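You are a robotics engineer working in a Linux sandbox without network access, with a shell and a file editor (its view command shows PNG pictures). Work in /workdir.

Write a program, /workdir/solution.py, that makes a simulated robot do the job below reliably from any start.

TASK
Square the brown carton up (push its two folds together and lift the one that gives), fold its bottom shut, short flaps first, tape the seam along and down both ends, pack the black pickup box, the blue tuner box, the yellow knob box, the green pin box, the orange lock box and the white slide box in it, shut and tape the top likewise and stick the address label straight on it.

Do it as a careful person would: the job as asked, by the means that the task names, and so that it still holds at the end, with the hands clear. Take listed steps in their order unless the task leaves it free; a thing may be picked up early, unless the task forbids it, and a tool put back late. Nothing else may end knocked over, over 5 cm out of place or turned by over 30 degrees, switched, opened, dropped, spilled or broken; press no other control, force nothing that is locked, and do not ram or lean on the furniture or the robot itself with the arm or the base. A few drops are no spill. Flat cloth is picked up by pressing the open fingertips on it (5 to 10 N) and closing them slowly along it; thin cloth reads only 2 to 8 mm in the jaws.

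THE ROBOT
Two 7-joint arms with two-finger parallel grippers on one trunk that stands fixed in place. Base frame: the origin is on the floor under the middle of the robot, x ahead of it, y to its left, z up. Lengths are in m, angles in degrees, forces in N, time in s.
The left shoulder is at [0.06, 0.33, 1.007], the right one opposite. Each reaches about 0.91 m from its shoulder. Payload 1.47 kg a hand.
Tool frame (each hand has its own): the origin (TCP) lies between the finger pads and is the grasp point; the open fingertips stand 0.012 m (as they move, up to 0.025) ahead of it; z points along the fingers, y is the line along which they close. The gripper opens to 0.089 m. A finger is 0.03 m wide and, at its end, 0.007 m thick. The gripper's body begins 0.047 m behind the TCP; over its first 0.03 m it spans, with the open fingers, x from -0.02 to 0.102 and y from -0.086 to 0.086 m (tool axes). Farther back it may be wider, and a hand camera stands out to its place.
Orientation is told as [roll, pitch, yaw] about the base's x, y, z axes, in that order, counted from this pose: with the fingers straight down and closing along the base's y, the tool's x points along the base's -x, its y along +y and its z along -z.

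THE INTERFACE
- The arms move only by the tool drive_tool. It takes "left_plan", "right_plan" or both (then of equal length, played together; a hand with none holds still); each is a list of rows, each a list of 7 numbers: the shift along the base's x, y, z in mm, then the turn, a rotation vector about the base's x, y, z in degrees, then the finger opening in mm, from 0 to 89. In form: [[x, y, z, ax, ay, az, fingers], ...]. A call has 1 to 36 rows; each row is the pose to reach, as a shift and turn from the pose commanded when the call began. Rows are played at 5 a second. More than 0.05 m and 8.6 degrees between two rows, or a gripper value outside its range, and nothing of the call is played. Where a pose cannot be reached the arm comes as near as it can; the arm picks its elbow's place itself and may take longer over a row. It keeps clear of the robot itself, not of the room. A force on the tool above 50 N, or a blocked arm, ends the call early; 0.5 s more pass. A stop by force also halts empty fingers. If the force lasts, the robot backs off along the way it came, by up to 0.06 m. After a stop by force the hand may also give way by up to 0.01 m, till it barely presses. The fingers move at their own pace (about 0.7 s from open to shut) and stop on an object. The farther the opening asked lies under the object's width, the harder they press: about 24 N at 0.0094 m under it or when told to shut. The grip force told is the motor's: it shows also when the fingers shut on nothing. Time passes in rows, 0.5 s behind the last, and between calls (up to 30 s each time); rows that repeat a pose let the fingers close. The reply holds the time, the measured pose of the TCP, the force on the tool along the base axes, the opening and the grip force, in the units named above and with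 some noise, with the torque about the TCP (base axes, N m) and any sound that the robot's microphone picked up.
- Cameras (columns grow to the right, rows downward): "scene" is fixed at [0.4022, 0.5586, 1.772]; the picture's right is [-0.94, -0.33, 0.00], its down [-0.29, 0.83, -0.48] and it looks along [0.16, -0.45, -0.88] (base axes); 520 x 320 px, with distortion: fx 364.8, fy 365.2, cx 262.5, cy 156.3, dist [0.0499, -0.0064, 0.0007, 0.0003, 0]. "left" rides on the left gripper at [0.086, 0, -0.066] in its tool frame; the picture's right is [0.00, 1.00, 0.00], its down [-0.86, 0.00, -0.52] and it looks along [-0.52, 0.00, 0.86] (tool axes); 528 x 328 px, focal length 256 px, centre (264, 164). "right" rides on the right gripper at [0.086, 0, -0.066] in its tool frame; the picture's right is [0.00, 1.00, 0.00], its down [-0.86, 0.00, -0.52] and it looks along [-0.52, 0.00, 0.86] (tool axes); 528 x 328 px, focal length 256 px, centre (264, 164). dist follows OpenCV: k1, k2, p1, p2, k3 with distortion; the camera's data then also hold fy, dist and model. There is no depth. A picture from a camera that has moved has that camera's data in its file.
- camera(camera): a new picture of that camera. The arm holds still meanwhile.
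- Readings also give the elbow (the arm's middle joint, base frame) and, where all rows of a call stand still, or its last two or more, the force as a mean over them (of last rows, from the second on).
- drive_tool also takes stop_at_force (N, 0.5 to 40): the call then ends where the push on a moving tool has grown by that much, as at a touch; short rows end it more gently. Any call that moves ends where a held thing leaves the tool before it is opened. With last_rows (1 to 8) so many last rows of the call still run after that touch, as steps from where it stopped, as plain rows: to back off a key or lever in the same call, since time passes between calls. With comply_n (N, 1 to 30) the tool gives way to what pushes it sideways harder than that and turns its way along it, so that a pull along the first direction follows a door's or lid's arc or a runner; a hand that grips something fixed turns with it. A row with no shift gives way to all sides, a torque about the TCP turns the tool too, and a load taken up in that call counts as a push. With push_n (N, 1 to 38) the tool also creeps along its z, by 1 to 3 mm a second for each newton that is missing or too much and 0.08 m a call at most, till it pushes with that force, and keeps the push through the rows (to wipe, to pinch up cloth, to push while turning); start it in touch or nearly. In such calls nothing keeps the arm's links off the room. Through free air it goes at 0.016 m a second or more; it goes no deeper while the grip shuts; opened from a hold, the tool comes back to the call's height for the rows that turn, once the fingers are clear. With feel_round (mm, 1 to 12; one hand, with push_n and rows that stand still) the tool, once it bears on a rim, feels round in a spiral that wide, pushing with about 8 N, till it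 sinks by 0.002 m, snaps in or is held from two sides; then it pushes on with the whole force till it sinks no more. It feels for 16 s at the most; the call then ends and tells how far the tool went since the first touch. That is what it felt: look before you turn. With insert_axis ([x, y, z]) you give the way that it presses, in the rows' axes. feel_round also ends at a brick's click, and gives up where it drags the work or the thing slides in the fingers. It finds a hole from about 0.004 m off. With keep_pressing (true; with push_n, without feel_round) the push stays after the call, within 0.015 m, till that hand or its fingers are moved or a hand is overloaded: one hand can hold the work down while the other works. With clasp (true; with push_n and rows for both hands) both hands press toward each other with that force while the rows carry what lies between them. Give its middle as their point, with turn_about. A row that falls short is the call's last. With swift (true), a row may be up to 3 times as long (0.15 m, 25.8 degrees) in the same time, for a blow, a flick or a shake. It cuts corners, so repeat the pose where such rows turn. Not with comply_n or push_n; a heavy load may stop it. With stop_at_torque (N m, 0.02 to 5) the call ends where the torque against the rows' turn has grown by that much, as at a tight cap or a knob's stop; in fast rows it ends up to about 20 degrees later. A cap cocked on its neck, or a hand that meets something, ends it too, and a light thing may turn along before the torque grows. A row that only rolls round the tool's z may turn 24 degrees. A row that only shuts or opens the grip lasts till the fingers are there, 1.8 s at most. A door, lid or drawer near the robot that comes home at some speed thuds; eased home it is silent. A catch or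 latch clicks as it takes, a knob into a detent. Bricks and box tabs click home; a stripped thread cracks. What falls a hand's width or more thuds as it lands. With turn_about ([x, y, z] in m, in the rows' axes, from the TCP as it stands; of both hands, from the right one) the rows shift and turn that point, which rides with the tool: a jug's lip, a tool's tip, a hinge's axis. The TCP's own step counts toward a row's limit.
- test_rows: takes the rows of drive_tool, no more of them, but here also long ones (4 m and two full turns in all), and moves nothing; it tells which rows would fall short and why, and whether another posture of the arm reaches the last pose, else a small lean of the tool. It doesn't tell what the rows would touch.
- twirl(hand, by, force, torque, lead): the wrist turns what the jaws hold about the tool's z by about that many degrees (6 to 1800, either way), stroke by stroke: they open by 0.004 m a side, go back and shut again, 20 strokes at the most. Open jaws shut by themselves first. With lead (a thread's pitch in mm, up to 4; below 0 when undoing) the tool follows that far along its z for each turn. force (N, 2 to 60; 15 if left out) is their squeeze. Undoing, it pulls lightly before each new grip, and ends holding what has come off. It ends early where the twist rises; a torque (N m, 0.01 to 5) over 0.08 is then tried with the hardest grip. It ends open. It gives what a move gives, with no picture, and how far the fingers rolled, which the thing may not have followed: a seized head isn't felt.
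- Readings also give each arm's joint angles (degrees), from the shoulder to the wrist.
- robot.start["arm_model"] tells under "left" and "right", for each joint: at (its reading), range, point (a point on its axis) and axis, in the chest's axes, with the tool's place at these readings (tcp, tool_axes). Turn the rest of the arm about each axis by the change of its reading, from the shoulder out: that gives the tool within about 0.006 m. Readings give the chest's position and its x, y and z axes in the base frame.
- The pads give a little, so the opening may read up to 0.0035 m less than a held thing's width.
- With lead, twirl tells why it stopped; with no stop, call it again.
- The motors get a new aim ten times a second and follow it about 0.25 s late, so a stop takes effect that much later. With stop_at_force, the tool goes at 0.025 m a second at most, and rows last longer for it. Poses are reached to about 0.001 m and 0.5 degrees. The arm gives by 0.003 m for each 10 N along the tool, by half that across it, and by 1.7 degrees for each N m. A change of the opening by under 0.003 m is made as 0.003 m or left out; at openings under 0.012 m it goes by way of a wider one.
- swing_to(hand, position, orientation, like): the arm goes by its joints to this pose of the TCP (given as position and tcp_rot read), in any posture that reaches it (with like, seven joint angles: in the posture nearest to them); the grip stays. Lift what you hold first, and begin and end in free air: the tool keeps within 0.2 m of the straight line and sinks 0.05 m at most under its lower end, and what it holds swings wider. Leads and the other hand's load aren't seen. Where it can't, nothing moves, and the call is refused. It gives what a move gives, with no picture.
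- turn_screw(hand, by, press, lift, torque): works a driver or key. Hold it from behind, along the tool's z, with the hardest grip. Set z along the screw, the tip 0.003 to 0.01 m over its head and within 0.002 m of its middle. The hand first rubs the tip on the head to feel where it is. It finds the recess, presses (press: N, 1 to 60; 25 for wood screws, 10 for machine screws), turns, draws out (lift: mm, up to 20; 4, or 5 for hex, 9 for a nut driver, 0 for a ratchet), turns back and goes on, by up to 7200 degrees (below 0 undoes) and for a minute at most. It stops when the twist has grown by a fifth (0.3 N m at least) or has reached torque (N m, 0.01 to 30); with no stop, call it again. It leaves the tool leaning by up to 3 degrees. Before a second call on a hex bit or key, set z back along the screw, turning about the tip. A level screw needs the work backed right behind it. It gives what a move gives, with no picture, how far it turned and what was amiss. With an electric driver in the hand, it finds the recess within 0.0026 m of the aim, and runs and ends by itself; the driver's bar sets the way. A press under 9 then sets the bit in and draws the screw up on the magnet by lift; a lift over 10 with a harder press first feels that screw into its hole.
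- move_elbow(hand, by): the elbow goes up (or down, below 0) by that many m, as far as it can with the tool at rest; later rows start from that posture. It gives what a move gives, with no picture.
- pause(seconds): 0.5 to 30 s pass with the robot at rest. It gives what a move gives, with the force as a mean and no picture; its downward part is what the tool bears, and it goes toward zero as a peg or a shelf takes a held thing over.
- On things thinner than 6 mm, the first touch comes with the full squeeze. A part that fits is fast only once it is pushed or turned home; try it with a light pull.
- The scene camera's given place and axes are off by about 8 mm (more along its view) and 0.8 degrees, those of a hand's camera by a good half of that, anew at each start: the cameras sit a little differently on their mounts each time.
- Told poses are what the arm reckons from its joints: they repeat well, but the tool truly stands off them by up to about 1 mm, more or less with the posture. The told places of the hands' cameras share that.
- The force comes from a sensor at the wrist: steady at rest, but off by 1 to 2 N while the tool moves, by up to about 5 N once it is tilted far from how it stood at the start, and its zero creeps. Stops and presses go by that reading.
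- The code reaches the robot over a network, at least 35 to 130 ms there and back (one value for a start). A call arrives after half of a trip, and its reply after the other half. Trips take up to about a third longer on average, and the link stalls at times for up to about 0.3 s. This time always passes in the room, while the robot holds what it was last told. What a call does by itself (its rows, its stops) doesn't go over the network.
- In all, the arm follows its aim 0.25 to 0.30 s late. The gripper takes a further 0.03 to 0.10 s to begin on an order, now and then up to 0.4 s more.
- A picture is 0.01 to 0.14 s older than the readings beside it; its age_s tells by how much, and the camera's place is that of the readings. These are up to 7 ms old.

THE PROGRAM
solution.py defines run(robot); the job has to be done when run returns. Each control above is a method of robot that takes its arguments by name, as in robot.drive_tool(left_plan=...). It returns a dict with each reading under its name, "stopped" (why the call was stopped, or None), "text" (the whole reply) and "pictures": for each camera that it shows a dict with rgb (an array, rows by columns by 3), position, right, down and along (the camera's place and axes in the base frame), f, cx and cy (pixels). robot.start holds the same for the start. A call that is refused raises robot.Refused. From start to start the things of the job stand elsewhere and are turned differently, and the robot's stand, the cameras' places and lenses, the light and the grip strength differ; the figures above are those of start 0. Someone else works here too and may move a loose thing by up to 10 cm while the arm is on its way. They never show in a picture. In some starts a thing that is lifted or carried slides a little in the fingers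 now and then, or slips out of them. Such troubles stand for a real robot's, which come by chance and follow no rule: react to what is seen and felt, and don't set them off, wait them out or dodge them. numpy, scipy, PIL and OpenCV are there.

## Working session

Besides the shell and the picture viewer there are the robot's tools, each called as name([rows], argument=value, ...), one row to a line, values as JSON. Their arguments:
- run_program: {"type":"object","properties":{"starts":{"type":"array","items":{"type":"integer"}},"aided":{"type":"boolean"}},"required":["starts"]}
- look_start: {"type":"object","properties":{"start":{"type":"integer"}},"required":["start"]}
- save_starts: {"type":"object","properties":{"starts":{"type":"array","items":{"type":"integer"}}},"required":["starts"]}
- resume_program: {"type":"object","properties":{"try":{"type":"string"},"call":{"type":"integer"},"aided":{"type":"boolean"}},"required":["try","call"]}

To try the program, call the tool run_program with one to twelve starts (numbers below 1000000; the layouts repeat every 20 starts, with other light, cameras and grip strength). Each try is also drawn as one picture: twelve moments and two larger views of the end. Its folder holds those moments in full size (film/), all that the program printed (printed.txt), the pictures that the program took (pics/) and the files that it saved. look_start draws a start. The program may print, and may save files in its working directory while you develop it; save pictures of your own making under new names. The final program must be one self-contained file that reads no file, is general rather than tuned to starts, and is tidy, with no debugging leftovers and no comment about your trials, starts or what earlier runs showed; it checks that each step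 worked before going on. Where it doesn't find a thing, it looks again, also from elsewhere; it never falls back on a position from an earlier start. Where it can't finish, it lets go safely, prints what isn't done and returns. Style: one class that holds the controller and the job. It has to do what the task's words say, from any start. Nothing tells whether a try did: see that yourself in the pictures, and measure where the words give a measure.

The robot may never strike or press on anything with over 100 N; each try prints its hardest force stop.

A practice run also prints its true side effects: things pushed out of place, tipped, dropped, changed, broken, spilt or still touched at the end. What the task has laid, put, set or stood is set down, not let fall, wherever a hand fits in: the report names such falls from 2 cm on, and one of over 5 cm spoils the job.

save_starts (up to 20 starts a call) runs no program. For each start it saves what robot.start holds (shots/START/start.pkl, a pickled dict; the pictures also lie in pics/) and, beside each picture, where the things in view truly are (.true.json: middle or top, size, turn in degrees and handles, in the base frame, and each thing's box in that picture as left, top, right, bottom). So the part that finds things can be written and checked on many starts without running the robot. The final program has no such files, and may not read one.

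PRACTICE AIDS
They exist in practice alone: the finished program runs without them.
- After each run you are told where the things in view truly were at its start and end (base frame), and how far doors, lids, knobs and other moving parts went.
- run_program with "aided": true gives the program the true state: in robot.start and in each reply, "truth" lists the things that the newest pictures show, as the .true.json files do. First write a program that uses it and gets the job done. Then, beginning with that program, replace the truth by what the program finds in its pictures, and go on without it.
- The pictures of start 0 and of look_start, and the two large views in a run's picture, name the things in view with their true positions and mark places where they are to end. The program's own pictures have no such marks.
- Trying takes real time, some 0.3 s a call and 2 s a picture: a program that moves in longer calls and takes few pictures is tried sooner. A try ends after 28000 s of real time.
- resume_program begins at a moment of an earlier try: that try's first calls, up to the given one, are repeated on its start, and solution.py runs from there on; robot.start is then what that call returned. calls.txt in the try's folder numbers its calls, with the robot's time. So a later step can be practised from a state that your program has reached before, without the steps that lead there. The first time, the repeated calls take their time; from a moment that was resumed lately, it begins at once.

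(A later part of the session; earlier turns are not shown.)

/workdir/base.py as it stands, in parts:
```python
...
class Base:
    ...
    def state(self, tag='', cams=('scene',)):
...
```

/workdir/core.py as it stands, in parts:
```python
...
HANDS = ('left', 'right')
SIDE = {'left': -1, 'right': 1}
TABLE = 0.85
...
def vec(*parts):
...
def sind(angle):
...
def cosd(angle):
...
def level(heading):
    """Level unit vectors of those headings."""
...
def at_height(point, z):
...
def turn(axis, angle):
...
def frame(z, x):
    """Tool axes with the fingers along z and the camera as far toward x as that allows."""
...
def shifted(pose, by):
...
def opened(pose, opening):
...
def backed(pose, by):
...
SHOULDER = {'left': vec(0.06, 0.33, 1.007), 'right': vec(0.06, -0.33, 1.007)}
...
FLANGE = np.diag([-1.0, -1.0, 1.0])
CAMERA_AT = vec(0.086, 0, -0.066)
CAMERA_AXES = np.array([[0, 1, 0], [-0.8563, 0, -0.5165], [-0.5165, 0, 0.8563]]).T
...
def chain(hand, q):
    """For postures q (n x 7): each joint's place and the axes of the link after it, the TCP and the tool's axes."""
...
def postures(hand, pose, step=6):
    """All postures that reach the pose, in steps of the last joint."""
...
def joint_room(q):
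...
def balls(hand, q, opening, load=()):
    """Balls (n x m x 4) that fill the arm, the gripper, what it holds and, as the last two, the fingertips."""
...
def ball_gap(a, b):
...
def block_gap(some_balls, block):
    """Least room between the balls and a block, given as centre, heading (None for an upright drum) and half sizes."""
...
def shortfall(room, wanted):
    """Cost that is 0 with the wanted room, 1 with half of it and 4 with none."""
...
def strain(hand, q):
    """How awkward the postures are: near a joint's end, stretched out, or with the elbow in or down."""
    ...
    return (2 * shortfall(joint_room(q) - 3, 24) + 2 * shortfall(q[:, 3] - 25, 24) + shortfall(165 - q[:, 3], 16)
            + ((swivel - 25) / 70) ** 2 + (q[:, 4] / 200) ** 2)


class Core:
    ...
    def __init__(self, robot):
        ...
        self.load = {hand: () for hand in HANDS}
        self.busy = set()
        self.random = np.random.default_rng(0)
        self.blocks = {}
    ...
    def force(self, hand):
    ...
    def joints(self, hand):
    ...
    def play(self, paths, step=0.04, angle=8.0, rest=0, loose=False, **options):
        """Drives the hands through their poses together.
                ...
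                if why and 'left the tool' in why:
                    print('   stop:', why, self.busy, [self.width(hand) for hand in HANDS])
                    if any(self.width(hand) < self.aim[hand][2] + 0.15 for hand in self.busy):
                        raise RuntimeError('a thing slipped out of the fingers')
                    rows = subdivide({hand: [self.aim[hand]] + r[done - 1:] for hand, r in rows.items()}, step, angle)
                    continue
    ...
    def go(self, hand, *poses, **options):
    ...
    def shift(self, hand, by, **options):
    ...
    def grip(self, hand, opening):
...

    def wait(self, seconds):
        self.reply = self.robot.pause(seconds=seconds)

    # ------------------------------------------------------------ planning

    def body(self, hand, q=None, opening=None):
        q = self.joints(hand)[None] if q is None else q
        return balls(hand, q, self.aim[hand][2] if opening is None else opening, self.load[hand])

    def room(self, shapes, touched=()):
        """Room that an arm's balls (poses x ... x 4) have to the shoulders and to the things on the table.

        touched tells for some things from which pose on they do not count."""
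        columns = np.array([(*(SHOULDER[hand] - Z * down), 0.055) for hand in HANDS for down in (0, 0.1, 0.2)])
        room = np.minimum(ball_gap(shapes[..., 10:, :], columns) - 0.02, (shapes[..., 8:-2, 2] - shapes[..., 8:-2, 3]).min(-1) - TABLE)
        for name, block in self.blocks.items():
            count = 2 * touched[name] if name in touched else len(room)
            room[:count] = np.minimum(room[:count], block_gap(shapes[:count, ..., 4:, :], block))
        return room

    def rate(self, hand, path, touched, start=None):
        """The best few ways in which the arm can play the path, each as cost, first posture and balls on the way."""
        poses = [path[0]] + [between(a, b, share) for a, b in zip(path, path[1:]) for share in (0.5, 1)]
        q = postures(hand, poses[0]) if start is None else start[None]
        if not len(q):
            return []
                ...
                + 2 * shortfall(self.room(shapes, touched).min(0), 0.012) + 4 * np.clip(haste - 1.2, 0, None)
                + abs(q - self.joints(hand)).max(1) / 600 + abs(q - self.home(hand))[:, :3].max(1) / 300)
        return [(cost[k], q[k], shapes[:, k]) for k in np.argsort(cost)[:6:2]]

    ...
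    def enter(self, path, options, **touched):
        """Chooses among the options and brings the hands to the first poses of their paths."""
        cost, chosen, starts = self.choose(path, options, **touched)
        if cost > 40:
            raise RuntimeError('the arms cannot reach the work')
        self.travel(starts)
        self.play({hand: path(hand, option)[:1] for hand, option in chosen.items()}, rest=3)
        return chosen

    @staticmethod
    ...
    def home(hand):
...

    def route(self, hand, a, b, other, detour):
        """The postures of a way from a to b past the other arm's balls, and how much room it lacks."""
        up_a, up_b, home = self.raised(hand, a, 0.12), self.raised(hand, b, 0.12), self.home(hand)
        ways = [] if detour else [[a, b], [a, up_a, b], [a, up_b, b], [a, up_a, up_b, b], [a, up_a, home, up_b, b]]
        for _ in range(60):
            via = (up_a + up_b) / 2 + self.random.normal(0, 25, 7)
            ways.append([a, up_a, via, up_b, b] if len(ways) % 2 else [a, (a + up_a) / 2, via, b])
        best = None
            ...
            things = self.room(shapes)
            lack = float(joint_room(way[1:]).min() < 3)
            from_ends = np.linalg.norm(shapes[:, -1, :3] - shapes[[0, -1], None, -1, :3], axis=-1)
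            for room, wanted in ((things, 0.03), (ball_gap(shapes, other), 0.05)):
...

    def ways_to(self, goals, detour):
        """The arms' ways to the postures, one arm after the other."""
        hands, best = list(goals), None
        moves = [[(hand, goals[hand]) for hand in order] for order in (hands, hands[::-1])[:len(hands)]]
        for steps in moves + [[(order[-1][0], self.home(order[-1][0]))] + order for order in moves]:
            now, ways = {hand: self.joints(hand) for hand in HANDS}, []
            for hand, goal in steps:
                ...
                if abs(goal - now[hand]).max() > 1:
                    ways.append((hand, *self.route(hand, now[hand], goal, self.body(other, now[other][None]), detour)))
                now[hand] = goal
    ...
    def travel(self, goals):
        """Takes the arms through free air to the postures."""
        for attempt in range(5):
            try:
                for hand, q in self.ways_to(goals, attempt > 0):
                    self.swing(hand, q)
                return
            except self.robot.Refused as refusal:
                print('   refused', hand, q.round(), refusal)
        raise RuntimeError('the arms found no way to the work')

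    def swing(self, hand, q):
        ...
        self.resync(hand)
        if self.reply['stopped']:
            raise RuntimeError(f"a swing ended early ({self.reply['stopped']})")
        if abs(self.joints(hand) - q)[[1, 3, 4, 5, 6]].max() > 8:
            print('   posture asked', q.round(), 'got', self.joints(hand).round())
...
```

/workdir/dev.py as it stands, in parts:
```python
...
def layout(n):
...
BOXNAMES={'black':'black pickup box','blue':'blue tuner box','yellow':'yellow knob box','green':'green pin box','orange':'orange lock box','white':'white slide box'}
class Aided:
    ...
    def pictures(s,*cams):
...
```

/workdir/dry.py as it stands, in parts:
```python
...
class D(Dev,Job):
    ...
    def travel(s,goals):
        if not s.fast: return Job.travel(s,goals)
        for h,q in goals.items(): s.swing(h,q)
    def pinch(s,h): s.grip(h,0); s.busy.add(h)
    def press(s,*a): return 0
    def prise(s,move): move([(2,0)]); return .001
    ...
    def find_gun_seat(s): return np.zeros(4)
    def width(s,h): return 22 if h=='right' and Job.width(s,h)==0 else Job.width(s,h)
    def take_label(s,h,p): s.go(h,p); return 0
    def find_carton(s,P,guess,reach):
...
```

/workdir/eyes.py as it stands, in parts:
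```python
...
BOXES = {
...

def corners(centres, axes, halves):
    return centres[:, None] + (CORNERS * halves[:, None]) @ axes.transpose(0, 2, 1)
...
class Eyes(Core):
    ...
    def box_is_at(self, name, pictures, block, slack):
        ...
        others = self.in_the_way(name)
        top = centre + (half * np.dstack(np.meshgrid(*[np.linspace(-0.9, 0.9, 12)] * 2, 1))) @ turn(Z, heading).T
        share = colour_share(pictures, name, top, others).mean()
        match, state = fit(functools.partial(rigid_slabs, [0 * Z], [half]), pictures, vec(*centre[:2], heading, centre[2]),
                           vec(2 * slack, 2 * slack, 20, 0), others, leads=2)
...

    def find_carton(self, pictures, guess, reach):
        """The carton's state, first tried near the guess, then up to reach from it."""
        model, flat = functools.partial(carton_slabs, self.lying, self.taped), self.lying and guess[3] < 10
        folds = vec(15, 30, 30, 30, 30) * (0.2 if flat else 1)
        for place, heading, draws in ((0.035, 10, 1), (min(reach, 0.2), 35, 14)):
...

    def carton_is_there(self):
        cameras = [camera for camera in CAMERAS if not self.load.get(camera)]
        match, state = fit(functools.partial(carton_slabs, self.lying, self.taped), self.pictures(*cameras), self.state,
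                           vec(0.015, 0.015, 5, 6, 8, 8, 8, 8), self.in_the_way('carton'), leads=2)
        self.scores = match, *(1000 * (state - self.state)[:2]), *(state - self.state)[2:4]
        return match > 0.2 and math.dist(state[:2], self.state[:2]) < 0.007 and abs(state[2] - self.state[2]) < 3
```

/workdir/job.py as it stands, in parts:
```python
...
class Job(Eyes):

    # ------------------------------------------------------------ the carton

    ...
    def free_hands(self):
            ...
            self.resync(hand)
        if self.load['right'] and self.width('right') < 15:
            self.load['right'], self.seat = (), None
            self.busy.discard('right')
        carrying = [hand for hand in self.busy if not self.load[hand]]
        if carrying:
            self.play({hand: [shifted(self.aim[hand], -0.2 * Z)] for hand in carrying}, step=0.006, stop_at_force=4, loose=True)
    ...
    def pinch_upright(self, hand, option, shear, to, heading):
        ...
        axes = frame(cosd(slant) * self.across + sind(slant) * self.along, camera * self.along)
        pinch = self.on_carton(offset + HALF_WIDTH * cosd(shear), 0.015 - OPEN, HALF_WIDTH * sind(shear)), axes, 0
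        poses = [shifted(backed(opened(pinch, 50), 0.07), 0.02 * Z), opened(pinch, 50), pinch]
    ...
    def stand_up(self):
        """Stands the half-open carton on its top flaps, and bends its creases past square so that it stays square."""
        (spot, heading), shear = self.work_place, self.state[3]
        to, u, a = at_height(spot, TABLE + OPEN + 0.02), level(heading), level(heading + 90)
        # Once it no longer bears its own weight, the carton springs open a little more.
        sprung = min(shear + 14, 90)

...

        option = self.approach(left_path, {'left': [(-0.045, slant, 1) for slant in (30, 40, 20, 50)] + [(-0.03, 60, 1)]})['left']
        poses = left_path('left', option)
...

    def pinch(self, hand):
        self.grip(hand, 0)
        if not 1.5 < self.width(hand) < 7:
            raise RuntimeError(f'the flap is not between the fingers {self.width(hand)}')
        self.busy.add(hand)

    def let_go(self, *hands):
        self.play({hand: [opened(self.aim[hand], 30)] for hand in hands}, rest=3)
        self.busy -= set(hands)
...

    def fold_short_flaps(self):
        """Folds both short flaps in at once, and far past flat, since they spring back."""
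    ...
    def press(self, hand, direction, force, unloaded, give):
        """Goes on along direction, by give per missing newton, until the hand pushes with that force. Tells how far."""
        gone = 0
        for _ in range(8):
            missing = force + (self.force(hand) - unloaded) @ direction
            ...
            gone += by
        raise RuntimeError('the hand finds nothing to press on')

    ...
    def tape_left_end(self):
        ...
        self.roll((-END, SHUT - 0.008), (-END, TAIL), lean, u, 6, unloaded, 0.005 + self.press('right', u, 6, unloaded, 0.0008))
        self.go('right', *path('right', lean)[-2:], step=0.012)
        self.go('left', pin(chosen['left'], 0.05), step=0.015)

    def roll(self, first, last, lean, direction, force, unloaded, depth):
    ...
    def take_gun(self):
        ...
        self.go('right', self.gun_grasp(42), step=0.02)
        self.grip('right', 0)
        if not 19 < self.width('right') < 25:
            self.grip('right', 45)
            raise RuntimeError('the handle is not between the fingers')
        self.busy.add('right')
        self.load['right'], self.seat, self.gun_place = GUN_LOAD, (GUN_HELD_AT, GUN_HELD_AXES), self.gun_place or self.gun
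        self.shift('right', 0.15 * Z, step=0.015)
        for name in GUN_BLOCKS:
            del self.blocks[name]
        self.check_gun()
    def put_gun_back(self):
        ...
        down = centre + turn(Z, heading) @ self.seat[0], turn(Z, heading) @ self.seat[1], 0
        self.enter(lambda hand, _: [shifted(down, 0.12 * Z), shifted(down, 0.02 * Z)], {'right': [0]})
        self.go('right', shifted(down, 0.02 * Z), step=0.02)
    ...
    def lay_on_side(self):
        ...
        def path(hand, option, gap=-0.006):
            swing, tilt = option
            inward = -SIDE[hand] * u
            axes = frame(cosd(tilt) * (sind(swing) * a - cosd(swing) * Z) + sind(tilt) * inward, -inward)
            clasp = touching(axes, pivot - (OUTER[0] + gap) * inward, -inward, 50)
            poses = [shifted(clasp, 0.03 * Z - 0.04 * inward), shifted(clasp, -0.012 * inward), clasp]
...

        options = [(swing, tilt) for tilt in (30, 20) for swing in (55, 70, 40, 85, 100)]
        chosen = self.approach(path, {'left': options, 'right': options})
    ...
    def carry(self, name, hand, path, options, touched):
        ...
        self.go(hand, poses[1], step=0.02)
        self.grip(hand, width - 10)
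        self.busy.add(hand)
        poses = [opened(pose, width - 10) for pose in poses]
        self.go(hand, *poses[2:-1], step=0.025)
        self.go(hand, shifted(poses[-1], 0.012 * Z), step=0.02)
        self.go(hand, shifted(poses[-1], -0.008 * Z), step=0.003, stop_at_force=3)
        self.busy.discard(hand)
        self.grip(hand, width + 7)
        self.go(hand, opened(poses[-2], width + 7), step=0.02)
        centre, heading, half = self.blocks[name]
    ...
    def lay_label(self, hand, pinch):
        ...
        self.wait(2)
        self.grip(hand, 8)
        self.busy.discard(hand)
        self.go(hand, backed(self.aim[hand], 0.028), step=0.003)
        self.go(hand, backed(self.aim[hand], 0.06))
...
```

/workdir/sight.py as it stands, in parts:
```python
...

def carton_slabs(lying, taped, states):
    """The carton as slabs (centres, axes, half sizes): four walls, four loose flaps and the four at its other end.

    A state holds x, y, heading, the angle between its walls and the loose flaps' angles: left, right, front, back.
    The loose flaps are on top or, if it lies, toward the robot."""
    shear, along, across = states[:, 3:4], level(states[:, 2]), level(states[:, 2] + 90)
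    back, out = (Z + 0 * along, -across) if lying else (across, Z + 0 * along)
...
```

View /workdir/start0/pics/000_scene.png

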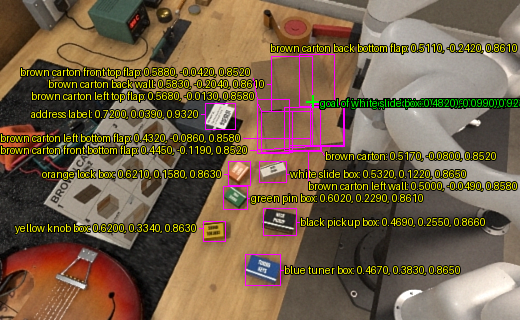

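```bash
cd /workdir && cp core.py job.py eyes.py sight.py old/ 2>/dev/null; cat > t8.py <<'E'
from tr import *
rows=[]
for d,n,h,q0,like,got,qo,last in swings('runs/08[89]*'):
    b=balls(h,like[None],0)[0]; top=(b[:,2]+b[:,3]).max()
    post=block_gap(b,(vec(-.18,0,1),None,vec(.07,0,1)))
    own=np.array([(*(SHOULDER[h]-Z*k),.055) for k in (0,.1,.2)]); oth=own*[1,-1,1,1]
    dev=999 if isinstance(got,str) else abs(got-like)[[1,3,4,5,6]].max()
    rows.append((dev,top,post,ball_gap(b[10:],own),ball_gap(b[10:],oth),chain(h,like[None])[0][3][0,0],ball_gap(b,balls(HANDS[h=='left'],qo[None],0)[0])))
R=np.array(rows); ok=R[:,0]<8
print(len(R),ok.sum()); print('ok: max top',np.sort(R[ok,1])[-5:].round(2),'min post',np.sort(R[ok,2])[:8].round(3),'own',np.sort(R[ok,3])[:5].round(3),'oth',np.sort(R[ok,4])[:5].round(3),'arm',np.sort(R[ok,6])[:5].round(3))
print(np.unique(R[~ok].round(2),axis=0))
E
python t8.py
```

```text
Traceback (most recent call last):
  File "/workdir/t8.py", line 3, in <module>
    for d,n,h,q0,like,got,qo,last in swings('runs/08[89]*'):
                                     ~~~~~~^^^^^^^^^^^^^^^^
  File "/workdir/tr.py", line 11, in swings
    for n,k,a,r in trace(d):
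                   ~~~~~^^^
  File "/workdir/tr.py", line 4, in trace
    f=open(f'{d}/trace.pkl','rb'); out=[]
FileNotFoundError: [Errno 2] No such file or directory: 'runs/088_start21/trace.pkl'
```

```bash
cd /workdir && sed -i 's#runs/08\[89\]\*#runs/089*#' t8.py && python t8.py; tail -qn1 runs/089*/printed.txt
```

```text
1497 1312
ok: max top [1.72 1.75 1.75 1.76 1.8 ] min post [-0.018 -0.017 -0.015 -0.015 -0.014 -0.01  -0.008 -0.007] own [0.071 0.108 0.114 0.12  0.124] oth [0.048 0.064 0.073 0.077 0.099] arm [0.015 0.022 0.03  0.033 0.034]
[[  8.04   1.35   0.01   0.27   0.33  -0.12   0.27]
 [  8.29   1.4    0.04   0.27   0.36  -0.16   0.26]
 [  8.49   1.34   0.12   0.14   0.35  -0.06   0.32]
 [  9.26   1.25  -0.01   0.24   0.23  -0.18   0.21]
 [  9.33   1.6    0.15   0.41   0.39   0.01   0.27]
 [  9.38   1.4    0.03   0.31   0.31  -0.19   0.23]
 [ 10.16   1.37   0.01   0.32   0.33  -0.09   0.21]
 [ 10.22   1.25  -0.01   0.24   0.22  -0.18   0.21]
 [ 10.36   1.25  -0.01   0.24   0.23  -0.18   0.21]
 [ 10.6    1.27  -0.     0.21   0.29  -0.19   0.27]
 [ 10.66   1.42   0.12   0.27   0.43  -0.18   0.35]
 [ 10.72   1.25  -0.01   0.24   0.22  -0.18   0.21]
 [ 10.91   1.62   0.22   0.46   0.51   0.14   0.1 ]
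 [ 11.24   1.34   0.     0.23   0.36  -0.15   0.33]
 [ 11.71   1.42   0.01   0.3    0.39  -0.1    0.28]
 [ 12.18   1.33  -0.     0.23   0.37  -0.11   0.27]
 [ 12.58   1.35   0.03   0.27   0.32  -0.16   0.31]
 [ 13.72   1.25   0.01   0.21   0.26  -0.22   0.23]
 [ 14.62   1.36  -0.02   0.21   0.42  -0.13   0.32]
 [ 14.9    1.39   0.02   0.32   0.3   -0.15   0.19]
 [ 17.53   1.54   0.07   0.35   0.38  -0.11   0.32]
 [ 17.63   1.3    0.12   0.23   0.56   0.07   0.26]
 [ 17.82   1.35   0.04   0.25   0.33  -0.2    0.27]
 [ 19.74   1.39   0.19   0.27   0.7    0.15   0.33]
 [ 20.45   1.39   0.03   0.22   0.37  -0.19   0.35]
 [ 20.8    1.41   0.06   0.28   0.38  -0.2    0.27]
 [ 21.3    1.36   0.02   0.25   0.36  -0.18   0.33]
 [ 21.86   1.19  -0.01   0.17   0.29  -0.18   0.27]
 [ 21.9    1.29   0.05   0.2    0.3   -0.22   0.26]
 [ 22.63   1.38   0.09   0.21   0.42  -0.17   0.33]
 [ 23.25   1.49   0.03   0.31   0.45  -0.15   0.27]
 [ 23.7    1.26  -0.01   0.25   0.24  -0.2    0.23]
 [ 23.77   1.28   0.06   0.19   0.27  -0.15   0.25]
 [ 24.54   1.22  -0.01   0.24   0.23  -0.22   0.21]
 [ 25.91   1.43   0.12   0.29   0.35  -0.13   0.27]
 [ 27.61   1.28   0.04   0.22   0.23  -0.15   0.22]
 [ 27.92   1.46   0.02   0.33   0.31  -0.16   0.27]
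 [ 28.52   1.41   0.1    0.28   0.37  -0.14   0.24]
 [ 29.04   1.41   0.1    0.28   0.37  -0.14   0.24]
 [ 32.47   1.46   0.27   0.42   0.66   0.31   0.23]
 [ 33.69   1.23  -0.     0.27   0.29  -0.07   0.2 ]
 [ 37.57   1.25   0.     0.23   0.3   -0.15   0.25]
 [ 37.7    1.34  -0.01   0.29   0.31  -0.1    0.19]
 [ 37.8    1.51   0.04   0.37   0.4   -0.14   0.26]
 [ 38.83   1.54   0.01   0.32   0.42  -0.1    0.33]
 [ 39.34   1.26   0.02   0.17   0.29  -0.24   0.24]
 [ 45.43   1.52   0.04   0.29   0.47  -0.     0.25]
 [ 51.51   1.25  -0.01   0.23   0.25  -0.16   0.21]
 [ 64.44   1.36   0.06   0.21   0.37  -0.18   0.3 ]
 [ 65.31   1.45   0.11   0.3    0.4   -0.16   0.26]
 [ 65.93   1.3   -0.01   0.24   0.24  -0.18   0.2 ]
 [ 76.79   1.43  -0.     0.28   0.31  -0.19   0.24]
 [ 79.23   1.23   0.     0.15   0.32  -0.17   0.3 ]
 [ 86.36   1.23  -0.     0.18   0.28  -0.18   0.26]
 [ 94.04   1.28   0.05   0.09   0.41  -0.21   0.4 ]
 [ 95.05   1.25  -0.02   0.23   0.23  -0.18   0.21]
 [101.11   1.28   0.05   0.11   0.39  -0.21   0.37]
 [106.12   1.38   0.04   0.22   0.36  -0.22   0.33]
 [111.29   1.51  -0.02   0.3    0.36  -0.15   0.2 ]
 [145.98   1.42   0.24   0.21   0.6   -0.2    0.26]
 [244.45   1.39  -0.02   0.27   0.22  -0.19   0.21]
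 [999.     1.08  -0.02   0.24   0.23  -0.11   0.22]
 [999.     1.08  -0.02   0.32   0.13  -0.1    0.12]
 [999.     1.09  -0.02   0.24   0.23  -0.11   0.22]
 [999.     1.15  -0.02   0.25   0.21  -0.12   0.2 ]
 [999.     1.16  -0.02   0.25   0.18  -0.15   0.17]
 [999.     1.16  -0.02   0.25   0.22  -0.12   0.2 ]
 [999.     1.16  -0.01   0.2    0.34  -0.08   0.25]
 [999.     1.16  -0.01   0.21   0.24  -0.14   0.23]
 [999.     1.17  -0.02   0.25   0.18  -0.15   0.17]
 [999.     1.17  -0.01   0.22   0.33  -0.08   0.24]
 [999.     1.17  -0.01   0.24   0.19  -0.19   0.17]
 [999.     1.17   0.02   0.2    0.4   -0.04   0.25]
 [999.     1.19  -0.02   0.29   0.18  -0.13   0.16]
 [999.     1.19  -0.02   0.3    0.18  -0.13   0.16]
 [999.     1.19  -0.01   0.21   0.28  -0.16   0.26]
 [999.     1.19  -0.01   0.22   0.27  -0.14   0.22]
 [999.     1.19  -0.     0.2    0.36  -0.07   0.27]
 [999.     1.21  -0.02   0.31   0.2   -0.11   0.18]
 [999.     1.22  -0.02   0.25   0.22  -0.17   0.17]
 [999.     1.23  -0.01   0.22   0.26  -0.17   0.24]
 [999.     1.24  -0.01   0.24   0.33  -0.12   0.27]
 [999.     1.25  -0.01   0.24   0.24  -0.15   0.22]
 [999.     1.25  -0.01   0.27   0.26  -0.11   0.2 ]
 [999.     1.25   0.     0.2    0.27  -0.17   0.24]
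 [999.     1.25  -0.     0.21   0.27  -0.17   0.24]
 [999.     1.25   0.02   0.23   0.36  -0.06   0.31]
 [999.     1.26  -0.     0.26   0.26  -0.16   0.18]
 [999.     1.26   0.2    0.38   0.04   0.16   0.04]
 [999.     1.26   0.25   0.38   0.04   0.21   0.04]
 [999.     1.27  -0.09   0.28   0.19  -0.24   0.18]
 [999.     1.29   0.01   0.34   0.25  -0.09   0.19]
 [999.     1.3   -0.02   0.34   0.18  -0.14   0.14]
 [999.     1.3   -0.     0.26   0.29  -0.14   0.28]
 [999.     1.31  -0.01   0.25   0.29  -0.14   0.27]
 [999.     1.31  -0.01   0.35   0.2   -0.1    0.16]
 [999.     1.32  -0.02   0.31   0.23  -0.14   0.16]
 [999.     1.32  -0.     0.24   0.33  -0.13   0.27]
 [999.     1.32   0.01   0.25   0.34  -0.07   0.26]
 [999.     1.33  -0.01   0.23   0.37  -0.11   0.32]
 [999.     1.33   0.01   0.27   0.27  -0.16   0.26]
 [999.     1.33   0.01   0.29   0.25  -0.17   0.19]
 [999.     1.34  -0.     0.27   0.33  -0.08   0.26]
 [999.     1.35   0.01   0.35   0.28  -0.1    0.2 ]
 [999.     1.36   0.04   0.23   0.34  -0.23   0.29]
 [999.     1.37  -0.     0.29   0.28  -0.16   0.19]
 [999.     1.39  -0.     0.33   0.28  -0.11   0.21]
 [999.     1.39   0.27   0.38   0.73   0.13   0.18]
 [999.     1.41  -0.     0.29   0.37  -0.11   0.26]
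 [999.     1.42   0.27   0.5    0.58   0.26   0.04]
 [999.     1.44  -0.     0.27   0.44  -0.1    0.25]
 [999.     1.47   0.23   0.43   0.48   0.11   0.14]
 [999.     1.47   0.27   0.51   0.58   0.25   0.04]
 [999.     1.5   -0.01   0.22   0.34  -0.11   0.22]
 [999.     1.53   0.2    0.38   0.57   0.     0.2 ]
 [999.     1.54  -0.03   0.33   0.39  -0.22   0.3 ]
 [999.     1.56   0.03   0.34   0.5   -0.21   0.28]
 [999.     1.59   0.07   0.4    0.51  -0.15   0.39]
 [999.     1.61   0.02   0.47   0.47  -0.     0.26]
 [999.     1.63  -0.02   0.42   0.5   -0.1    0.23]
 [999.     1.63   0.06   0.46   0.49   0.01   0.29]
 [999.     1.73   0.27   0.5    0.8    0.11   0.47]]
gave up at lay it on its side mishaps 3 call 435 t=620 real 576 cpu 68
gave up at stand it up mishaps 3 call 237 t=342 real 269 cpu 43
gave up at lay it on its side mishaps 5 call 510 t=772 real 717 cpu 71
gave up at lay it on its side mishaps 3 call 426 t=624 real 587 cpu 68
gave up at lay it on its side mishaps 4 call 436 t=658 real 595 cpu 70
gave up at lay it on its side mishaps 3 call 455 t=687 real 621 cpu 70
```

```bash
cd /workdir && python - <<'E'
import re
s=open('core.py').read()
def rep(a,b,cnt=1):
    global s
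    assert s.count(a)>=1,a
    if cnt==1: assert s.count(a)==1,(a,s.count(a))
    s=s.replace(a,b)
rep("""CAMERA_AT = vec(0.086""","""SPINE = vec(-0.18, 0, 1), None, vec(0.1, 0, 1)
PEDESTALS = np.array([(*(SHOULDER[hand] - Z * down), 0.095) for hand in HANDS for down in (0, 0.1, 0.2)])
CAMERA_AT = vec(0.086""")
rep("""            + ((swivel - 25) / 70) ** 2 + (q[:, 4] / 200) ** 2)""","""            + shortfall(elbow[:, 0] + 0.32, 0.18) + ((swivel - 25) / 70) ** 2 + (q[:, 4] / 200) ** 2)""")
rep("""        self.busy = set()
""","""        self.busy = {}
        self.barred = []
""")
rep("""                    print('   stop:', why, self.busy, [self.width(hand) for hand in HANDS])
                    if any(self.width(hand) < self.aim[hand][2] + 0.15 for hand in self.busy):
                        raise RuntimeError('a thing slipped out of the fingers')
""","""                    print('   stop:', why, self.busy, [self.width(hand) for hand in HANDS])
                    self.check_holds()
""")
rep("""    def wait(self, seconds):
        self.reply = self.robot.pause(seconds=seconds)
""","""    def wait(self, seconds):
        self.reply = self.robot.pause(seconds=seconds)

    def hold(self, hand, opening, least, most, what):
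        \"\"\"Closes the fingers on a thing whose width lies between least and most.\"\"\"
        self.grip(hand, opening)
        if not least < self.width(hand) < most:
            raise RuntimeError(f'{what} is not between the fingers {self.width(hand)}')
        self.busy[hand] = (opening + self.width(hand)) / 2

    def release(self, opening, *hands):
        for hand in hands:
            self.busy.pop(hand, None)
            self.load[hand] = ()
        self.play({hand: [opened(self.aim[hand], opening)] for hand in hands}, rest=4)

    def check_holds(self):
        \"\"\"Stops the step if fingers have closed on nothing.\"\"\"
        if self.busy:
            self.wait(1)
        for hand in [hand for hand, least in self.busy.items() if self.width(hand) < least]:
            del self.busy[hand]
            self.load[hand] = ()
            raise RuntimeError('a thing slipped out of the fingers')
""")
rep("""        columns = np.array([(*(SHOULDER[hand] - Z * down), 0.055) for hand in HANDS for down in (0, 0.1, 0.2)])
        room = np.minimum(ball_gap(shapes[..., 10:, :], columns) - 0.02, (shapes[..., 8:-2, 2] - shapes[..., 8:-2, 3]).min(-1) - TABLE)
""","""        room = np.min([ball_gap(shapes[..., 10:, :], PEDESTALS), block_gap(shapes, SPINE),
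                       (shapes[..., 8:-2, 2] - shapes[..., 8:-2, 3]).min(-1) - TABLE], 0)
""")
rep("to the shoulders and to the things","to the trunk and to the things")
rep("""                + abs(q - self.joints(hand)).max(1) / 600 + abs(q - self.home(hand))[:, :3].max(1) / 300)
""","""                + abs(q - self.joints(hand)).max(1) / 600 + abs(q - self.home(hand))[:, :3].max(1) / 300 + 8 * self.is_barred(hand, q))
""")
rep("""    def rate(self, hand, path, touched, start=None):""","""    def is_barred(self, hand, q):
        \"\"\"Which of the postures are like one that the robot has just refused.\"\"\"
        return np.any([0 * q[:, 0]] + [abs(q - barred).max(1) < 15 for which, barred in self.barred if which == hand], 0)

    def rate(self, hand, path, touched):""")
rep("        q = postures(hand, poses[0]) if start is None else start[None]\n","        q = postures(hand, poses[0])\n")
rep("""        cost, chosen, starts = self.choose(path, options, **touched)
        if cost > 40:
            raise RuntimeError('the arms cannot reach the work')
        self.travel(starts)
        self.play({hand: path(hand, option)[:1] for hand, option in chosen.items()}, rest=3)
        return chosen
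""","""        self.barred = []
        for _ in range(4):
            cost, chosen, starts = self.choose(path, options, **touched)
            if cost < 40 and self.travel(starts):
                self.play({hand: path(hand, option)[:1] for hand, option in chosen.items()}, rest=3)
                return chosen
        raise RuntimeError('the arms cannot reach the work')
""")
rep("""    def route(self, hand, a, b, other, detour):""","""    def route(self, hand, a, b, other):""")
rep("""        ways = [] if detour else [[a, b], [a, up_a, b], [a, up_b, b], [a, up_a, up_b, b], [a, up_a, home, up_b, b]]
        for _ in range(60):
            via = (up_a + up_b) / 2 + self.random.normal(0, 25, 7)
            ways.append(""","""        ways = [[a, b], [a, up_a, b], [a, up_b, b], [a, up_a, up_b, b], [a, up_a, home, up_b, b]]
        vias = (up_a + up_b) / 2 + self.random.normal(0, 25, (150, 7))
        for via in vias[np.argsort(strain(hand, vias) + 2 * chain(hand, vias)[3][:, 2, 2])[:60]]:
            ways.append(""")
rep("""            lack = float(joint_room(way[1:]).min() < 3)
""","""            lack = (joint_room(way[1:]).min() < 3) + 0.02 * self.is_barred(hand, way[4::4]).sum()
""")
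rep("""    def ways_to(self, goals, detour):
        \"\"\"The arms' ways to the postures, one arm after the other.\"\"\"
        hands, best = list(goals), None
        moves = [[(hand, goals[hand]) for hand in order] for order in (hands, hands[::-1])[:len(hands)]]
        for steps in moves + [[(order[-1][0], self.home(order[-1][0]))] + order for order in moves]:
""","""    def ways_to(self, goals):
        \"\"\"The arms' ways to the postures, one arm after the other; if need be, one of them first goes home.\"\"\"
        hands, best = list(goals), None
        moves = [[(hand, goals[hand]) for hand in order] for order in (hands, hands[::-1])[:len(hands)]]
        for steps in moves + [[(hand, self.home(hand))] + order for order in moves for hand in HANDS
                              if hand != order[0][0] and (hand in goals or hand not in self.busy)]:
""")
rep("self.body(other, now[other][None]), detour)))","self.body(other, now[other][None]))))")
rep("""        \"\"\"Takes the arms through free air to the postures.\"\"\"
        for attempt in range(5):
            try:
                for hand, q in self.ways_to(goals, attempt > 0):
                    self.swing(hand, q)
                return
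            except self.robot.Refused as refusal:
                print('   refused', hand, q.round(), refusal)
        raise RuntimeError('the arms found no way to the work')
""","""        \"\"\"Takes the arms through free air to the postures. Tells whether the robot found a way.\"\"\"
        for _ in range(3):
            try:
                for hand, q in self.ways_to(goals):
                    self.swing(hand, q)
                return True
            except self.robot.Refused as refusal:
                print('   refused', hand, q.round(), refusal)
                self.barred.append((hand, q))
        return False
""")
rep("""        if self.reply['stopped']:
            raise RuntimeError(f"a swing""","""        if self.reply['stopped']:
            self.check_holds()
            raise RuntimeError(f"a swing""")
open('core.py','w').write(s)
E
grep -n "busy" job.py eyes.py dry.py shadow.py
```

```text
job.py:76:            self.busy.discard('right')
job.py:77:        carrying = [hand for hand in self.busy if not self.load[hand]]
job.py:321:        self.busy.add(hand)
job.py:325:        self.busy -= set(hands)
job.py:521:        self.busy.add('right')
job.py:538:        self.busy.discard('right')
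job.py:681:        self.busy.add(hand)
job.py:686:        self.busy.discard(hand)
job.py:745:        self.busy.add(hand)
job.py:772:        self.busy.discard(hand)
eyes.py:79:        hands = [hand for hand in hands if hand not in self.busy]
dry.py:13:    def pinch(s,h): s.grip(h,0); s.busy.add(h)
dry.py:19:    def look(s,*a,**k): s.travel({h:s.home(h) for h in HANDS if h not in s.busy}); return []
```

```bash
cd /workdir && cat > ed.py <<'E'
class Ed:
    def __init__(s,f): s.f=f; s.s=open(f).read()
    def rep(s,a,b,n=1):
        assert s.s.count(a)==n or (n==0 and a in s.s),(a,s.s.count(a))
        s.s=s.s.replace(a,b)
    def cut(s,a,b,new):
        """Replaces from a up to (not including) b."""
        assert s.s.count(a)==1,(a,s.s.count(a)); i=s.s.index(a); j=s.s.index(b,i+1) if b else len(s.s); s.s=s.s[:i]+new+s.s[j:]
    def __enter__(s): return s
    def __exit__(s,t,*a):
        if t is None: open(s.f,'w').write(s.s)
E
python - <<'E'
from ed import Ed
with Ed('job.py') as e:
    e.rep("""        if self.load['right'] and self.width('right') < 15:
            self.load['right'], self.seat = (), None
            self.busy.discard('right')
        carrying = [hand for hand in self.busy if not self.load[hand]]
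""","""        self.still_held()
        carrying = [hand for hand in self.busy if not self.load[hand]]
""")
    e.cut("    def pinch(self, hand):","    def fold_short_flaps","""    def pinch(self, hand):
        self.hold(hand, 0, 1.5, 7, 'the flap')

    def let_go(self, *hands):
        self.release(30, *hands)
        self.play({hand: [backed(self.aim[hand], 0.07)] for hand in hands}, step=0.02, loose=True)

""")
    e.rep("""        self.grip('right', 0)
        if not 19 < self.width('right') < 25:
            self.grip('right', 45)
            raise RuntimeError('the handle is not between the fingers')
        self.busy.add('right')
""","""        self.hold('right', 0, 19, 25, 'the handle')
""")
    e.rep("""        self.grip('right', 45)
        self.load['right'] = ()
        self.busy.discard('right')
        self.set_gun(self.gun_place)
        self.go('right', shifted(backed(self.aim['right'], 0.04), 0.08 * Z))
        self.see_carton()
""","""        self.release(45, 'right')
        self.set_gun(self.gun_place)
        self.gun_place = None
        self.go('right', shifted(backed(self.aim['right'], 0.04), 0.08 * Z))
        self.see_carton()
""")
    e.rep("""        self.grip(hand, width - 10)
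        self.busy.add(hand)
""","""        self.hold(hand, width - 10, width - 5, width + 3, 'the box')
""")
    e.rep("""        self.go(hand, shifted(poses[-1], 0.012 * Z), step=0.02)
        self.go(hand, shifted(poses[-1], -0.008 * Z), step=0.003, stop_at_force=3)
        self.busy.discard(hand)
        self.grip(hand, width + 7)
""","""        self.go(hand, shifted(poses[-1], 0.016 * Z), step=0.02)
        self.go(hand, shifted(poses[-1], -0.008 * Z), step=0.003, stop_at_force=3)
        self.release(width + 7, hand)
""")
    e.rep("        self.busy.add(hand)\n        self.shift(hand, vec(-0.02","        self.busy[hand] = 0.1\n        self.shift(hand, vec(-0.02")
    e.rep("""        self.grip(hand, 8)
        self.busy.discard(hand)
""","""        self.release(8, hand)
""")
    # stand-up
    e.rep("pinch = self.on_carton(offset + HALF_WIDTH * cosd(shear), 0.015 - OPEN, HALF_WIDTH * sind(shear)), axes, 0",
          "depth = np.interp(abs(slant), [40, 50], [0.015, 0.003])\n        pinch = self.on_carton(offset + HALF_WIDTH * cosd(shear), depth - OPEN, HALF_WIDTH * sind(shear)), axes, 0")
    e.rep("{'left': [(-0.045, slant, 1) for slant in (30, 40, 20, 50)] + [(-0.03, 60, 1)]}","{'left': [(offset, slant, 1) for offset in (-0.045, -0.07) for slant in (30, 40, 20, 50)]}")
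    e.rep("        (spot, heading), shear = self.work_place, self.state[3]\n","        (spot, heading), shear = self.work_place, self.state[3] - 3\n")
    e.rep("sprung = min(shear + 14, 90)","sprung = min(shear + 17, 90)")
    # press
    e.cut("        gone = 0\n        for _ in range(8):","        raise RuntimeError('the hand finds","""        gone, before = 0, math.inf
        for _ in range(12):
            missing = force + (self.force(hand) - unloaded) @ direction
            if abs(missing) < 0.17 * force:
                return gone
            yielding = 0.7 * before < missing < 0.5 * force and before > 0
            by = np.clip(missing * give * (2.5 if yielding else 1), -0.005, 0.005)
            if abs(gone + by) > 0.035:
                break
            self.shift(hand, by * direction, rest=1)
            gone, before = gone + by, missing
""")
    e.rep("""        self.go('right', *path('right', lean)[-2:], step=0.012)
        self.go('left', pin(chosen['left'], 0.05), step=0.015)
""","""        self.go('right', path('right', lean)[-2], step=0.012)
        self.go('left', pin(chosen['left'], 0.05), step=0.015, loose=True)
        self.go('right', path('right', lean)[-1], step=0.012, loose=True)
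""")
    e.rep("""            swing, tilt = option
            inward = -SIDE[hand] * u
            axes = frame(cosd(tilt) * (sind(swing) * a - cosd(swing) * Z) + sind(tilt) * inward, -inward)
""","""            swing, tilt, camera = option
            inward = -SIDE[hand] * u
            axes = frame(cosd(tilt) * (sind(swing) * a - cosd(swing) * Z) + sind(tilt) * inward, camera * inward)
""")
    e.rep("options = [(swing, tilt) for tilt in (30, 20) for swing in (55, 70, 40, 85, 100)]","options = [(swing, *way) for way in ((30, -1), (20, -1), (45, -1), (60, 1), (70, 1)) for swing in (55, 70, 40, 85)]")
with Ed('core.py') as e:
    e.cut("    def check_holds(self):","    # ---------------------------------------------------------"+"--- planning","""    def still_held(self):
        \"\"\"Whether all that was held still is.\"\"\"
        if self.busy:
            self.wait(1)
        lost = [hand for hand, least in self.busy.items() if self.width(hand) < least]
        for hand in lost:
            del self.busy[hand]
            self.load[hand] = ()
        return not lost

""")
    e.rep("""                    self.check_holds()
                    rows""","""                    if not self.still_held():
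                        raise RuntimeError('a thing slipped out of the fingers')
                    rows""")
    e.rep("            self.check_holds()\n","")
    e.rep("""        if not least < self.width(hand) < most:
""","""        if not least < self.width(hand) < most:
            self.grip(hand, min(most + 20, 89))
""")
with Ed('eyes.py') as e:
    e.rep("folds = vec(15, 30, 30, 30, 30) * (0.2 if flat else 1)","folds = vec(15, *[30 * (guess[4:] != 90).any()] * 4) * (0.2 if flat else 1)")
    e.rep("vec(0.015, 0.015, 5, 6, 8, 8, 8, 8)","vec(0.015, 0.015, 5, 6, *[8 * (self.state[4:] != 90).any()] * 4)")
with Ed('dry.py') as e:
    e.rep("        for h,q in goals.items(): s.swing(h,q)\n","        for h,q in goals.items(): s.swing(h,q)\n        return True\n")
    e.rep("    def pinch(s,h): s.grip(h,0); s.busy.add(h)\n","    def hold(s,h,o,*a): s.grip(h,o); s.busy[h]=-1\n")
    e.rep("    def width(s,h): return 22 if h=='right' and Job.width(s,h)==0 else Job.width(s,h)\n","")
E
time python dry.py
```

```text
 0 
 1  !!
 2 
 3 put9=53 FAIL
 4 sta1=42 FAIL
 5 
 6 
 7 put8=38 car16=6 put24=38
 8 
 9 put8=53 FAIL
10 
11 put9=9 put26=9
12 
13 
14  !!
15 
16 
17 
18 
19 
real	1m29.014s
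user	2m56.095s
sys	0m0.501s
```

```bash
cd /workdir && python dry.py 3 4 7 1 14 11 2>&1 | grep -v '^\[' | cut -c1-260
```

```text
 3 put9=53 FAIL
 4 sta1=42 FAIL
 7 put8=38 car16=6 put24=38
 1  !!
14  !!
11 put9=9 put26=9
3    room 1.2 [-10.   0.   0.] 0.027
       r: strain 0.0@0.0/2 q=[92, -11, -100, 130, 19, 4, -36] short 0 clutter -19@1.0
   put_gun_back: [0] cost 53.3 L 0.0 R 53.3 gap 344
       r: strain 0.0@0.0/2 q=[92, -11, -100, 130, 19, 4, -36] short 0 clutter -19@1.0
   put_gun_back: [0] cost 53.3 L 0.0 R 53.3 gap 344
       r: strain 0.0@0.0/2 q=[92, -11, -100, 130, 19, 4, -36] short 0 clutter -19@1.0
   put_gun_back: [0] cost 53.3 L 0.0 R 53.3 gap 344
       r: strain 0.0@0.0/2 q=[92, -11, -100, 130, 19, 4, -36] short 0 clutter -19@1.0
   FAIL the arms cannot reach the work

4    room 0.4 [0. 0. 0.] 0.029
   stand_up: [(-0.045, 50.0, 1.0)] cost 42.0 L 39.2 R 0.0 gap 14
       l: strain 0.5@1.0/9 q=[50, 44, 38, 105, -136, 81, 46] short 0 column 6@0.0
   stand_up: [(-0.045, 50.0, 1.0)] cost 42.0 L 39.2 R 0.0 gap 14
       l: strain 0.5@1.0/9 q=[50, 44, 38, 105, -136, 81, 46] short 0 column 6@0.0
   stand_up: [(-0.045, 50.0, 1.0)] cost 42.0 L 39.2 R 0.0 gap 14
       l: strain 0.5@1.0/9 q=[50, 44, 38, 105, -136, 81, 46] short 0 column 6@0.0
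   stand_up: [(-0.045, 50.0, 1.0)] cost 42.0 L 39.2 R 0.0 gap 14
       l: strain 0.5@1.0/9 q=[50, 44, 38, 105, -136, 81, 46] short 0 column 6@0.0
   FAIL the arms cannot reach the work

7    room 0.3 [0. 0. 0.] 0.023
       r: strain 0.2@1.0/2 q=[53, -32, -96, 152, -48, -6, -8] short 0 clutter -14@0.5
   black: direct 27.5, relay (np.float64(1.8), 'left')
       r: strain 0.2@1.0/2 q=[53, -32, -96, 152, -48, -6, -8] short 0 clutter -14@0.5

1    room 2.3 [-20.  20.   0.] 0.014
   blue: direct 433.1, relay (np.float64(1.1), 'left')
   green: direct 119.0, relay (np.float64(0.9), 'right')
   orange: direct 103.5, relay (np.float64(0.9), 'left')
   !! right short 14 mm, joint room 54
   !! right short 4 mm, joint room 67
   !! right short 3 mm, joint room 64

14    room 1.5 [ 0. 30.  0.] -0.007
11    room 2.0 [-10.  30.   0.] -0.009
       r: strain 0.1@0.0/2 q=[-59, 14, 31, 114, 45, 17, -66] short 0 clutter -1@0.5
   yellow: direct 141.6, relay (np.float64(1.4), 'left')
   orange: direct 413.4, relay (np.float64(0.7), 'left')
       r: strain 0.0@0.0/2 q=[89, -25, -115, 117, 3, 11, -36] short 0 clutter -1@0.5
```

```bash
cd /workdir && python - <<'E'
from ed import Ed
with Ed('job.py') as e:
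    e.rep("shifted(down, 0.02 * Z)], {'right': [0]})","shifted(down, 0.02 * Z)], {'right': [0]}, clutter=0)")
E
cat > t9.py <<'E'
from dry import *
for n in range(20):
    s=D(Fake()); s.costs=[]; s.T=layout(n); s.n=n; s.survey(); st=s.state.copy()
    def cost(m):
        x=st+vec(m[0]/100,m[1]/100,m[2],34,0,0,0,0); x[:2]-=.017*level(x[2])[:2]; s.set_carton(x); (spot,heading)=s.work_place
        return s.choose(lambda h,o:s.pinch_upright(h,o,33,at_height(spot,TABLE+OPEN+.02),heading),{'left':[(o,sl,1) for o in(-.045,-.07) for sl in(30,40,20,50)]},carton=0,flaps=0)[0]
    c=cost((0,0,0)); print(n,s.label[:2],st[:3].round(3),round(c,1),np.round(s.work_place[0][:2],2),round(s.work_place[1]))
    if c>2.5:
        for a in (0,-10,-20): print('   ',a,[round(cost((x,y,a)),1) for x in (0,2,4) for y in (0,3,6)])
E
python t9.py | sed 's/np.float64//g'
```

```text
0 [0.72  0.039] [  0.55   -0.142 -62.   ] 1.0 [ 0.52 -0.1 ] -64
1 [ 0.77  -0.061] [  0.625  -0.237 -55.   ] 1.2 [ 0.56 -0.2 ] -60
2 [ 0.72  -0.011] [  0.555  -0.18  -90.   ] 1.4 [ 0.52 -0.15] -64
3 [0.77  0.039] [  0.593  -0.17  -73.   ] 1.1 [ 0.56 -0.1 ] -60
4 [ 0.62  -0.111] [  0.439  -0.284 -70.   ] 42.4 [ 0.45 -0.25] -72
    0 [(42.4), (17.0), (2.0), (6.7), (1.8), (1.3), (1.6), (1.3), (1.2)]
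    -10 [(2.9), (1.8), (1.4), (1.4), (1.3), (1.1), (1.3), (1.2), (1.1)]
    -20 [(1.8), (1.3), (1.2), (1.3), (1.2), (1.2), (1.2), (1.2), (1.2)]
5 [ 0.82  -0.061] [  0.659  -0.25  -87.   ] 1.7 [ 0.6 -0.2] -57
6 [ 0.82  -0.011] [  0.673  -0.205 -74.   ] 1.1 [ 0.6  -0.15] -57
7 [ 0.62  -0.061] [  0.399  -0.261 -87.   ] 2.2 [ 0.45 -0.2 ] -72
8 [ 0.77  -0.011] [  0.576  -0.201 -90.   ] 1.2 [ 0.56 -0.15] -60
9 [ 0.82  -0.061] [  0.618  -0.228 -90.   ] 1.8 [ 0.6 -0.2] -57
10 [ 0.67  -0.061] [  0.505  -0.23  -90.   ] 1.1 [ 0.49 -0.2 ] -68
11 [ 0.77  -0.161] [  0.629  -0.374 -73.   ] 1.6 [ 0.56 -0.3 ] -60
12 [ 0.77  -0.161] [  0.605  -0.366 -81.   ] 1.7 [ 0.56 -0.3 ] -60
13 [ 0.67  -0.111] [  0.49   -0.297 -86.   ] 1.2 [ 0.49 -0.25] -68
14 [ 0.62  -0.111] [  0.477  -0.306 -79.   ] 1.4 [ 0.45 -0.25] -72
15 [ 0.72  -0.111] [  0.56   -0.295 -83.   ] 1.2 [ 0.52 -0.25] -64
16 [ 0.67  -0.011] [  0.474  -0.153 -88.   ] 1.2 [ 0.49 -0.15] -68
17 [ 0.67  -0.111] [  0.477  -0.235 -75.   ] 1.2 [ 0.49 -0.25] -68
18 [ 0.72  -0.061] [  0.555  -0.23  -90.   ] 1.4 [ 0.52 -0.2 ] -64
19 [ 0.62  -0.011] [  0.458  -0.17  -68.   ] 1.4 [ 0.45 -0.15] -72
```

```bash
cd /workdir && python - <<'E'
from ed import Ed
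with Ed('sight.py') as e:
    e.rep("def carton_slabs(lying, taped, states):","def carton_slabs(states):")
    e.rep("""    A state holds x, y, heading, the angle between its walls and the loose flaps' angles: left, right, front, back.
    The loose flaps are on top or, if it lies, toward the robot.\"\"\"
""","""    A state holds x, y, heading, the angle between its walls, the loose flaps' angles (left, right, front, back),
    whether it lies and whether the other end is taped. The loose flaps are on top or, if it lies, toward the robot.\"\"\"
    lying, taped = states[0, 8:]
""")
with Ed('eyes.py') as e:
    e.cut("    def find_carton(self","    def carton_is_there","""    def find_carton(self, pictures, guesses, reach):
        \"\"\"The carton's state, first tried near the guesses, then up to reach from them.\"\"\"
        found = []
        for place, heading, draws, enough in ((0.035, 10, 1, 0.42), (min(reach, 0.2), 35, 14, 0.3)):
            found += [fit(carton_slabs, pictures, guess, carton_spread(guess, place, heading, 15, 30), self.in_the_way('carton'),
                          draws=draws, leads=4 + draws // 3) for guess in guesses]
            match, state = max(found, key=lambda one: one[0])
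            self.scores = match, draws, *[one[0] for one in found if len(found) > 1]
            if match > enough:
                return state
        return None

""")
    e.cut("        match, state = fit(functools.partial(carton_slabs","        self.scores = match, *(1000","""        match, state = fit(carton_slabs, self.pictures(*cameras), self.state, carton_spread(self.state, 0.015, 5, 6, 8),
                           self.in_the_way('carton'), leads=2)
""")
    e.rep("def corners(centres","""def carton_spread(state, place, heading, shear, flaps):
    \"\"\"How far each number of a carton's state may be off. A flat carton's folds move little, taped flaps not at all.\"\"\"
    loose = 0.2 if state[3] < 10 else 1
    return vec(place, place, heading, loose * shear, *[loose * flaps * (state[4:8] != 90).any()] * 4, 0, 0)


def top_points(block, count=12):
    centre, heading, half = block
    return centre + (half * np.dstack(np.meshgrid(*[np.linspace(-0.9, 0.9, count)] * 2, 1))) @ turn(Z, heading).T


def corners(centres""")
    e.rep("""        top = centre + (half * np.dstack(np.meshgrid(*[np.linspace(-0.9, 0.9, 12)] * 2, 1))) @ turn(Z, heading).T
        share = colour_share(pictures, name, top, others).mean()
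""","""        share = colour_share(pictures, name, top_points(block), others).mean()
""")
E
cat > t10.py <<'E'
from vd import *
from eyes import *
from dev import BOXNAMES
np.set_printoptions(linewidth=200,suppress=True)
rows=[]
for f in sorted(glob.glob('runs/089*/look*.pkl')):
    d=load(f); i=d['infos'][-1]
    if i['kind']!='carton' or 'black' not in i['blocks']: continue
    P,I,s=dump(f); restore(s,i); T={}
    for p in P: T.update(p['truth'])
    for n in BOXES:
        own,bare=(colour_share(P,c,top_points(s.blocks[n]),s.in_the_way(n)).mean() for c in (n,'wood'))
        t=T.get(BOXNAMES[n]); off=np.nan if t is None else 1000*math.dist(t['centre'][:2],s.blocks[n][0][:2])
        rows.append((list(BOXES).index(n),own,bare,off))
R=np.array(rows)
for k,n in enumerate(BOXES):
    r=R[(R[:,0]==k)&(R[:,3]<10)]; print(n,len(r),'own',np.percentile(r[:,1],[0,10,50]).round(2),'bare',np.percentile(r[:,2],[50,90,100]).round(2))
print(R[R[:,3]>=10].round(2)); print(R[np.isnan(R[:,3])].round(2)[:10])
E
python t10.py
```

```text
black 49 own [0.   0.34 0.53] bare [0.05 0.08 0.11]
blue 56 own [0.   0.   0.58] bare [0. 0. 0.]
yellow 56 own [0.   0.07 0.46] bare [0.05 0.42 0.7 ]
green 56 own [0.   0.31 0.48] bare [0.   0.01 0.03]
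orange 57 own [0.   0.01 0.3 ] bare [0.14 0.49 0.51]
white 57 own [0.   0.34 0.81] bare [0.   0.01 0.03]
[[ 0.    0.    0.87 94.54]
 [ 0.    0.    0.   94.54]
 [ 0.    0.04  0.07 94.54]
 [ 0.    0.    0.77 94.54]
 [ 0.    0.    0.86 94.54]
 [ 0.    0.    0.82 94.54]
 [ 0.    0.    0.82 94.54]
 [ 0.    0.    0.82 94.54]]
[[ 2.  0.  0. nan]
 [ 3.  0.  0. nan]
 [ 1.  0.  0. nan]]
```

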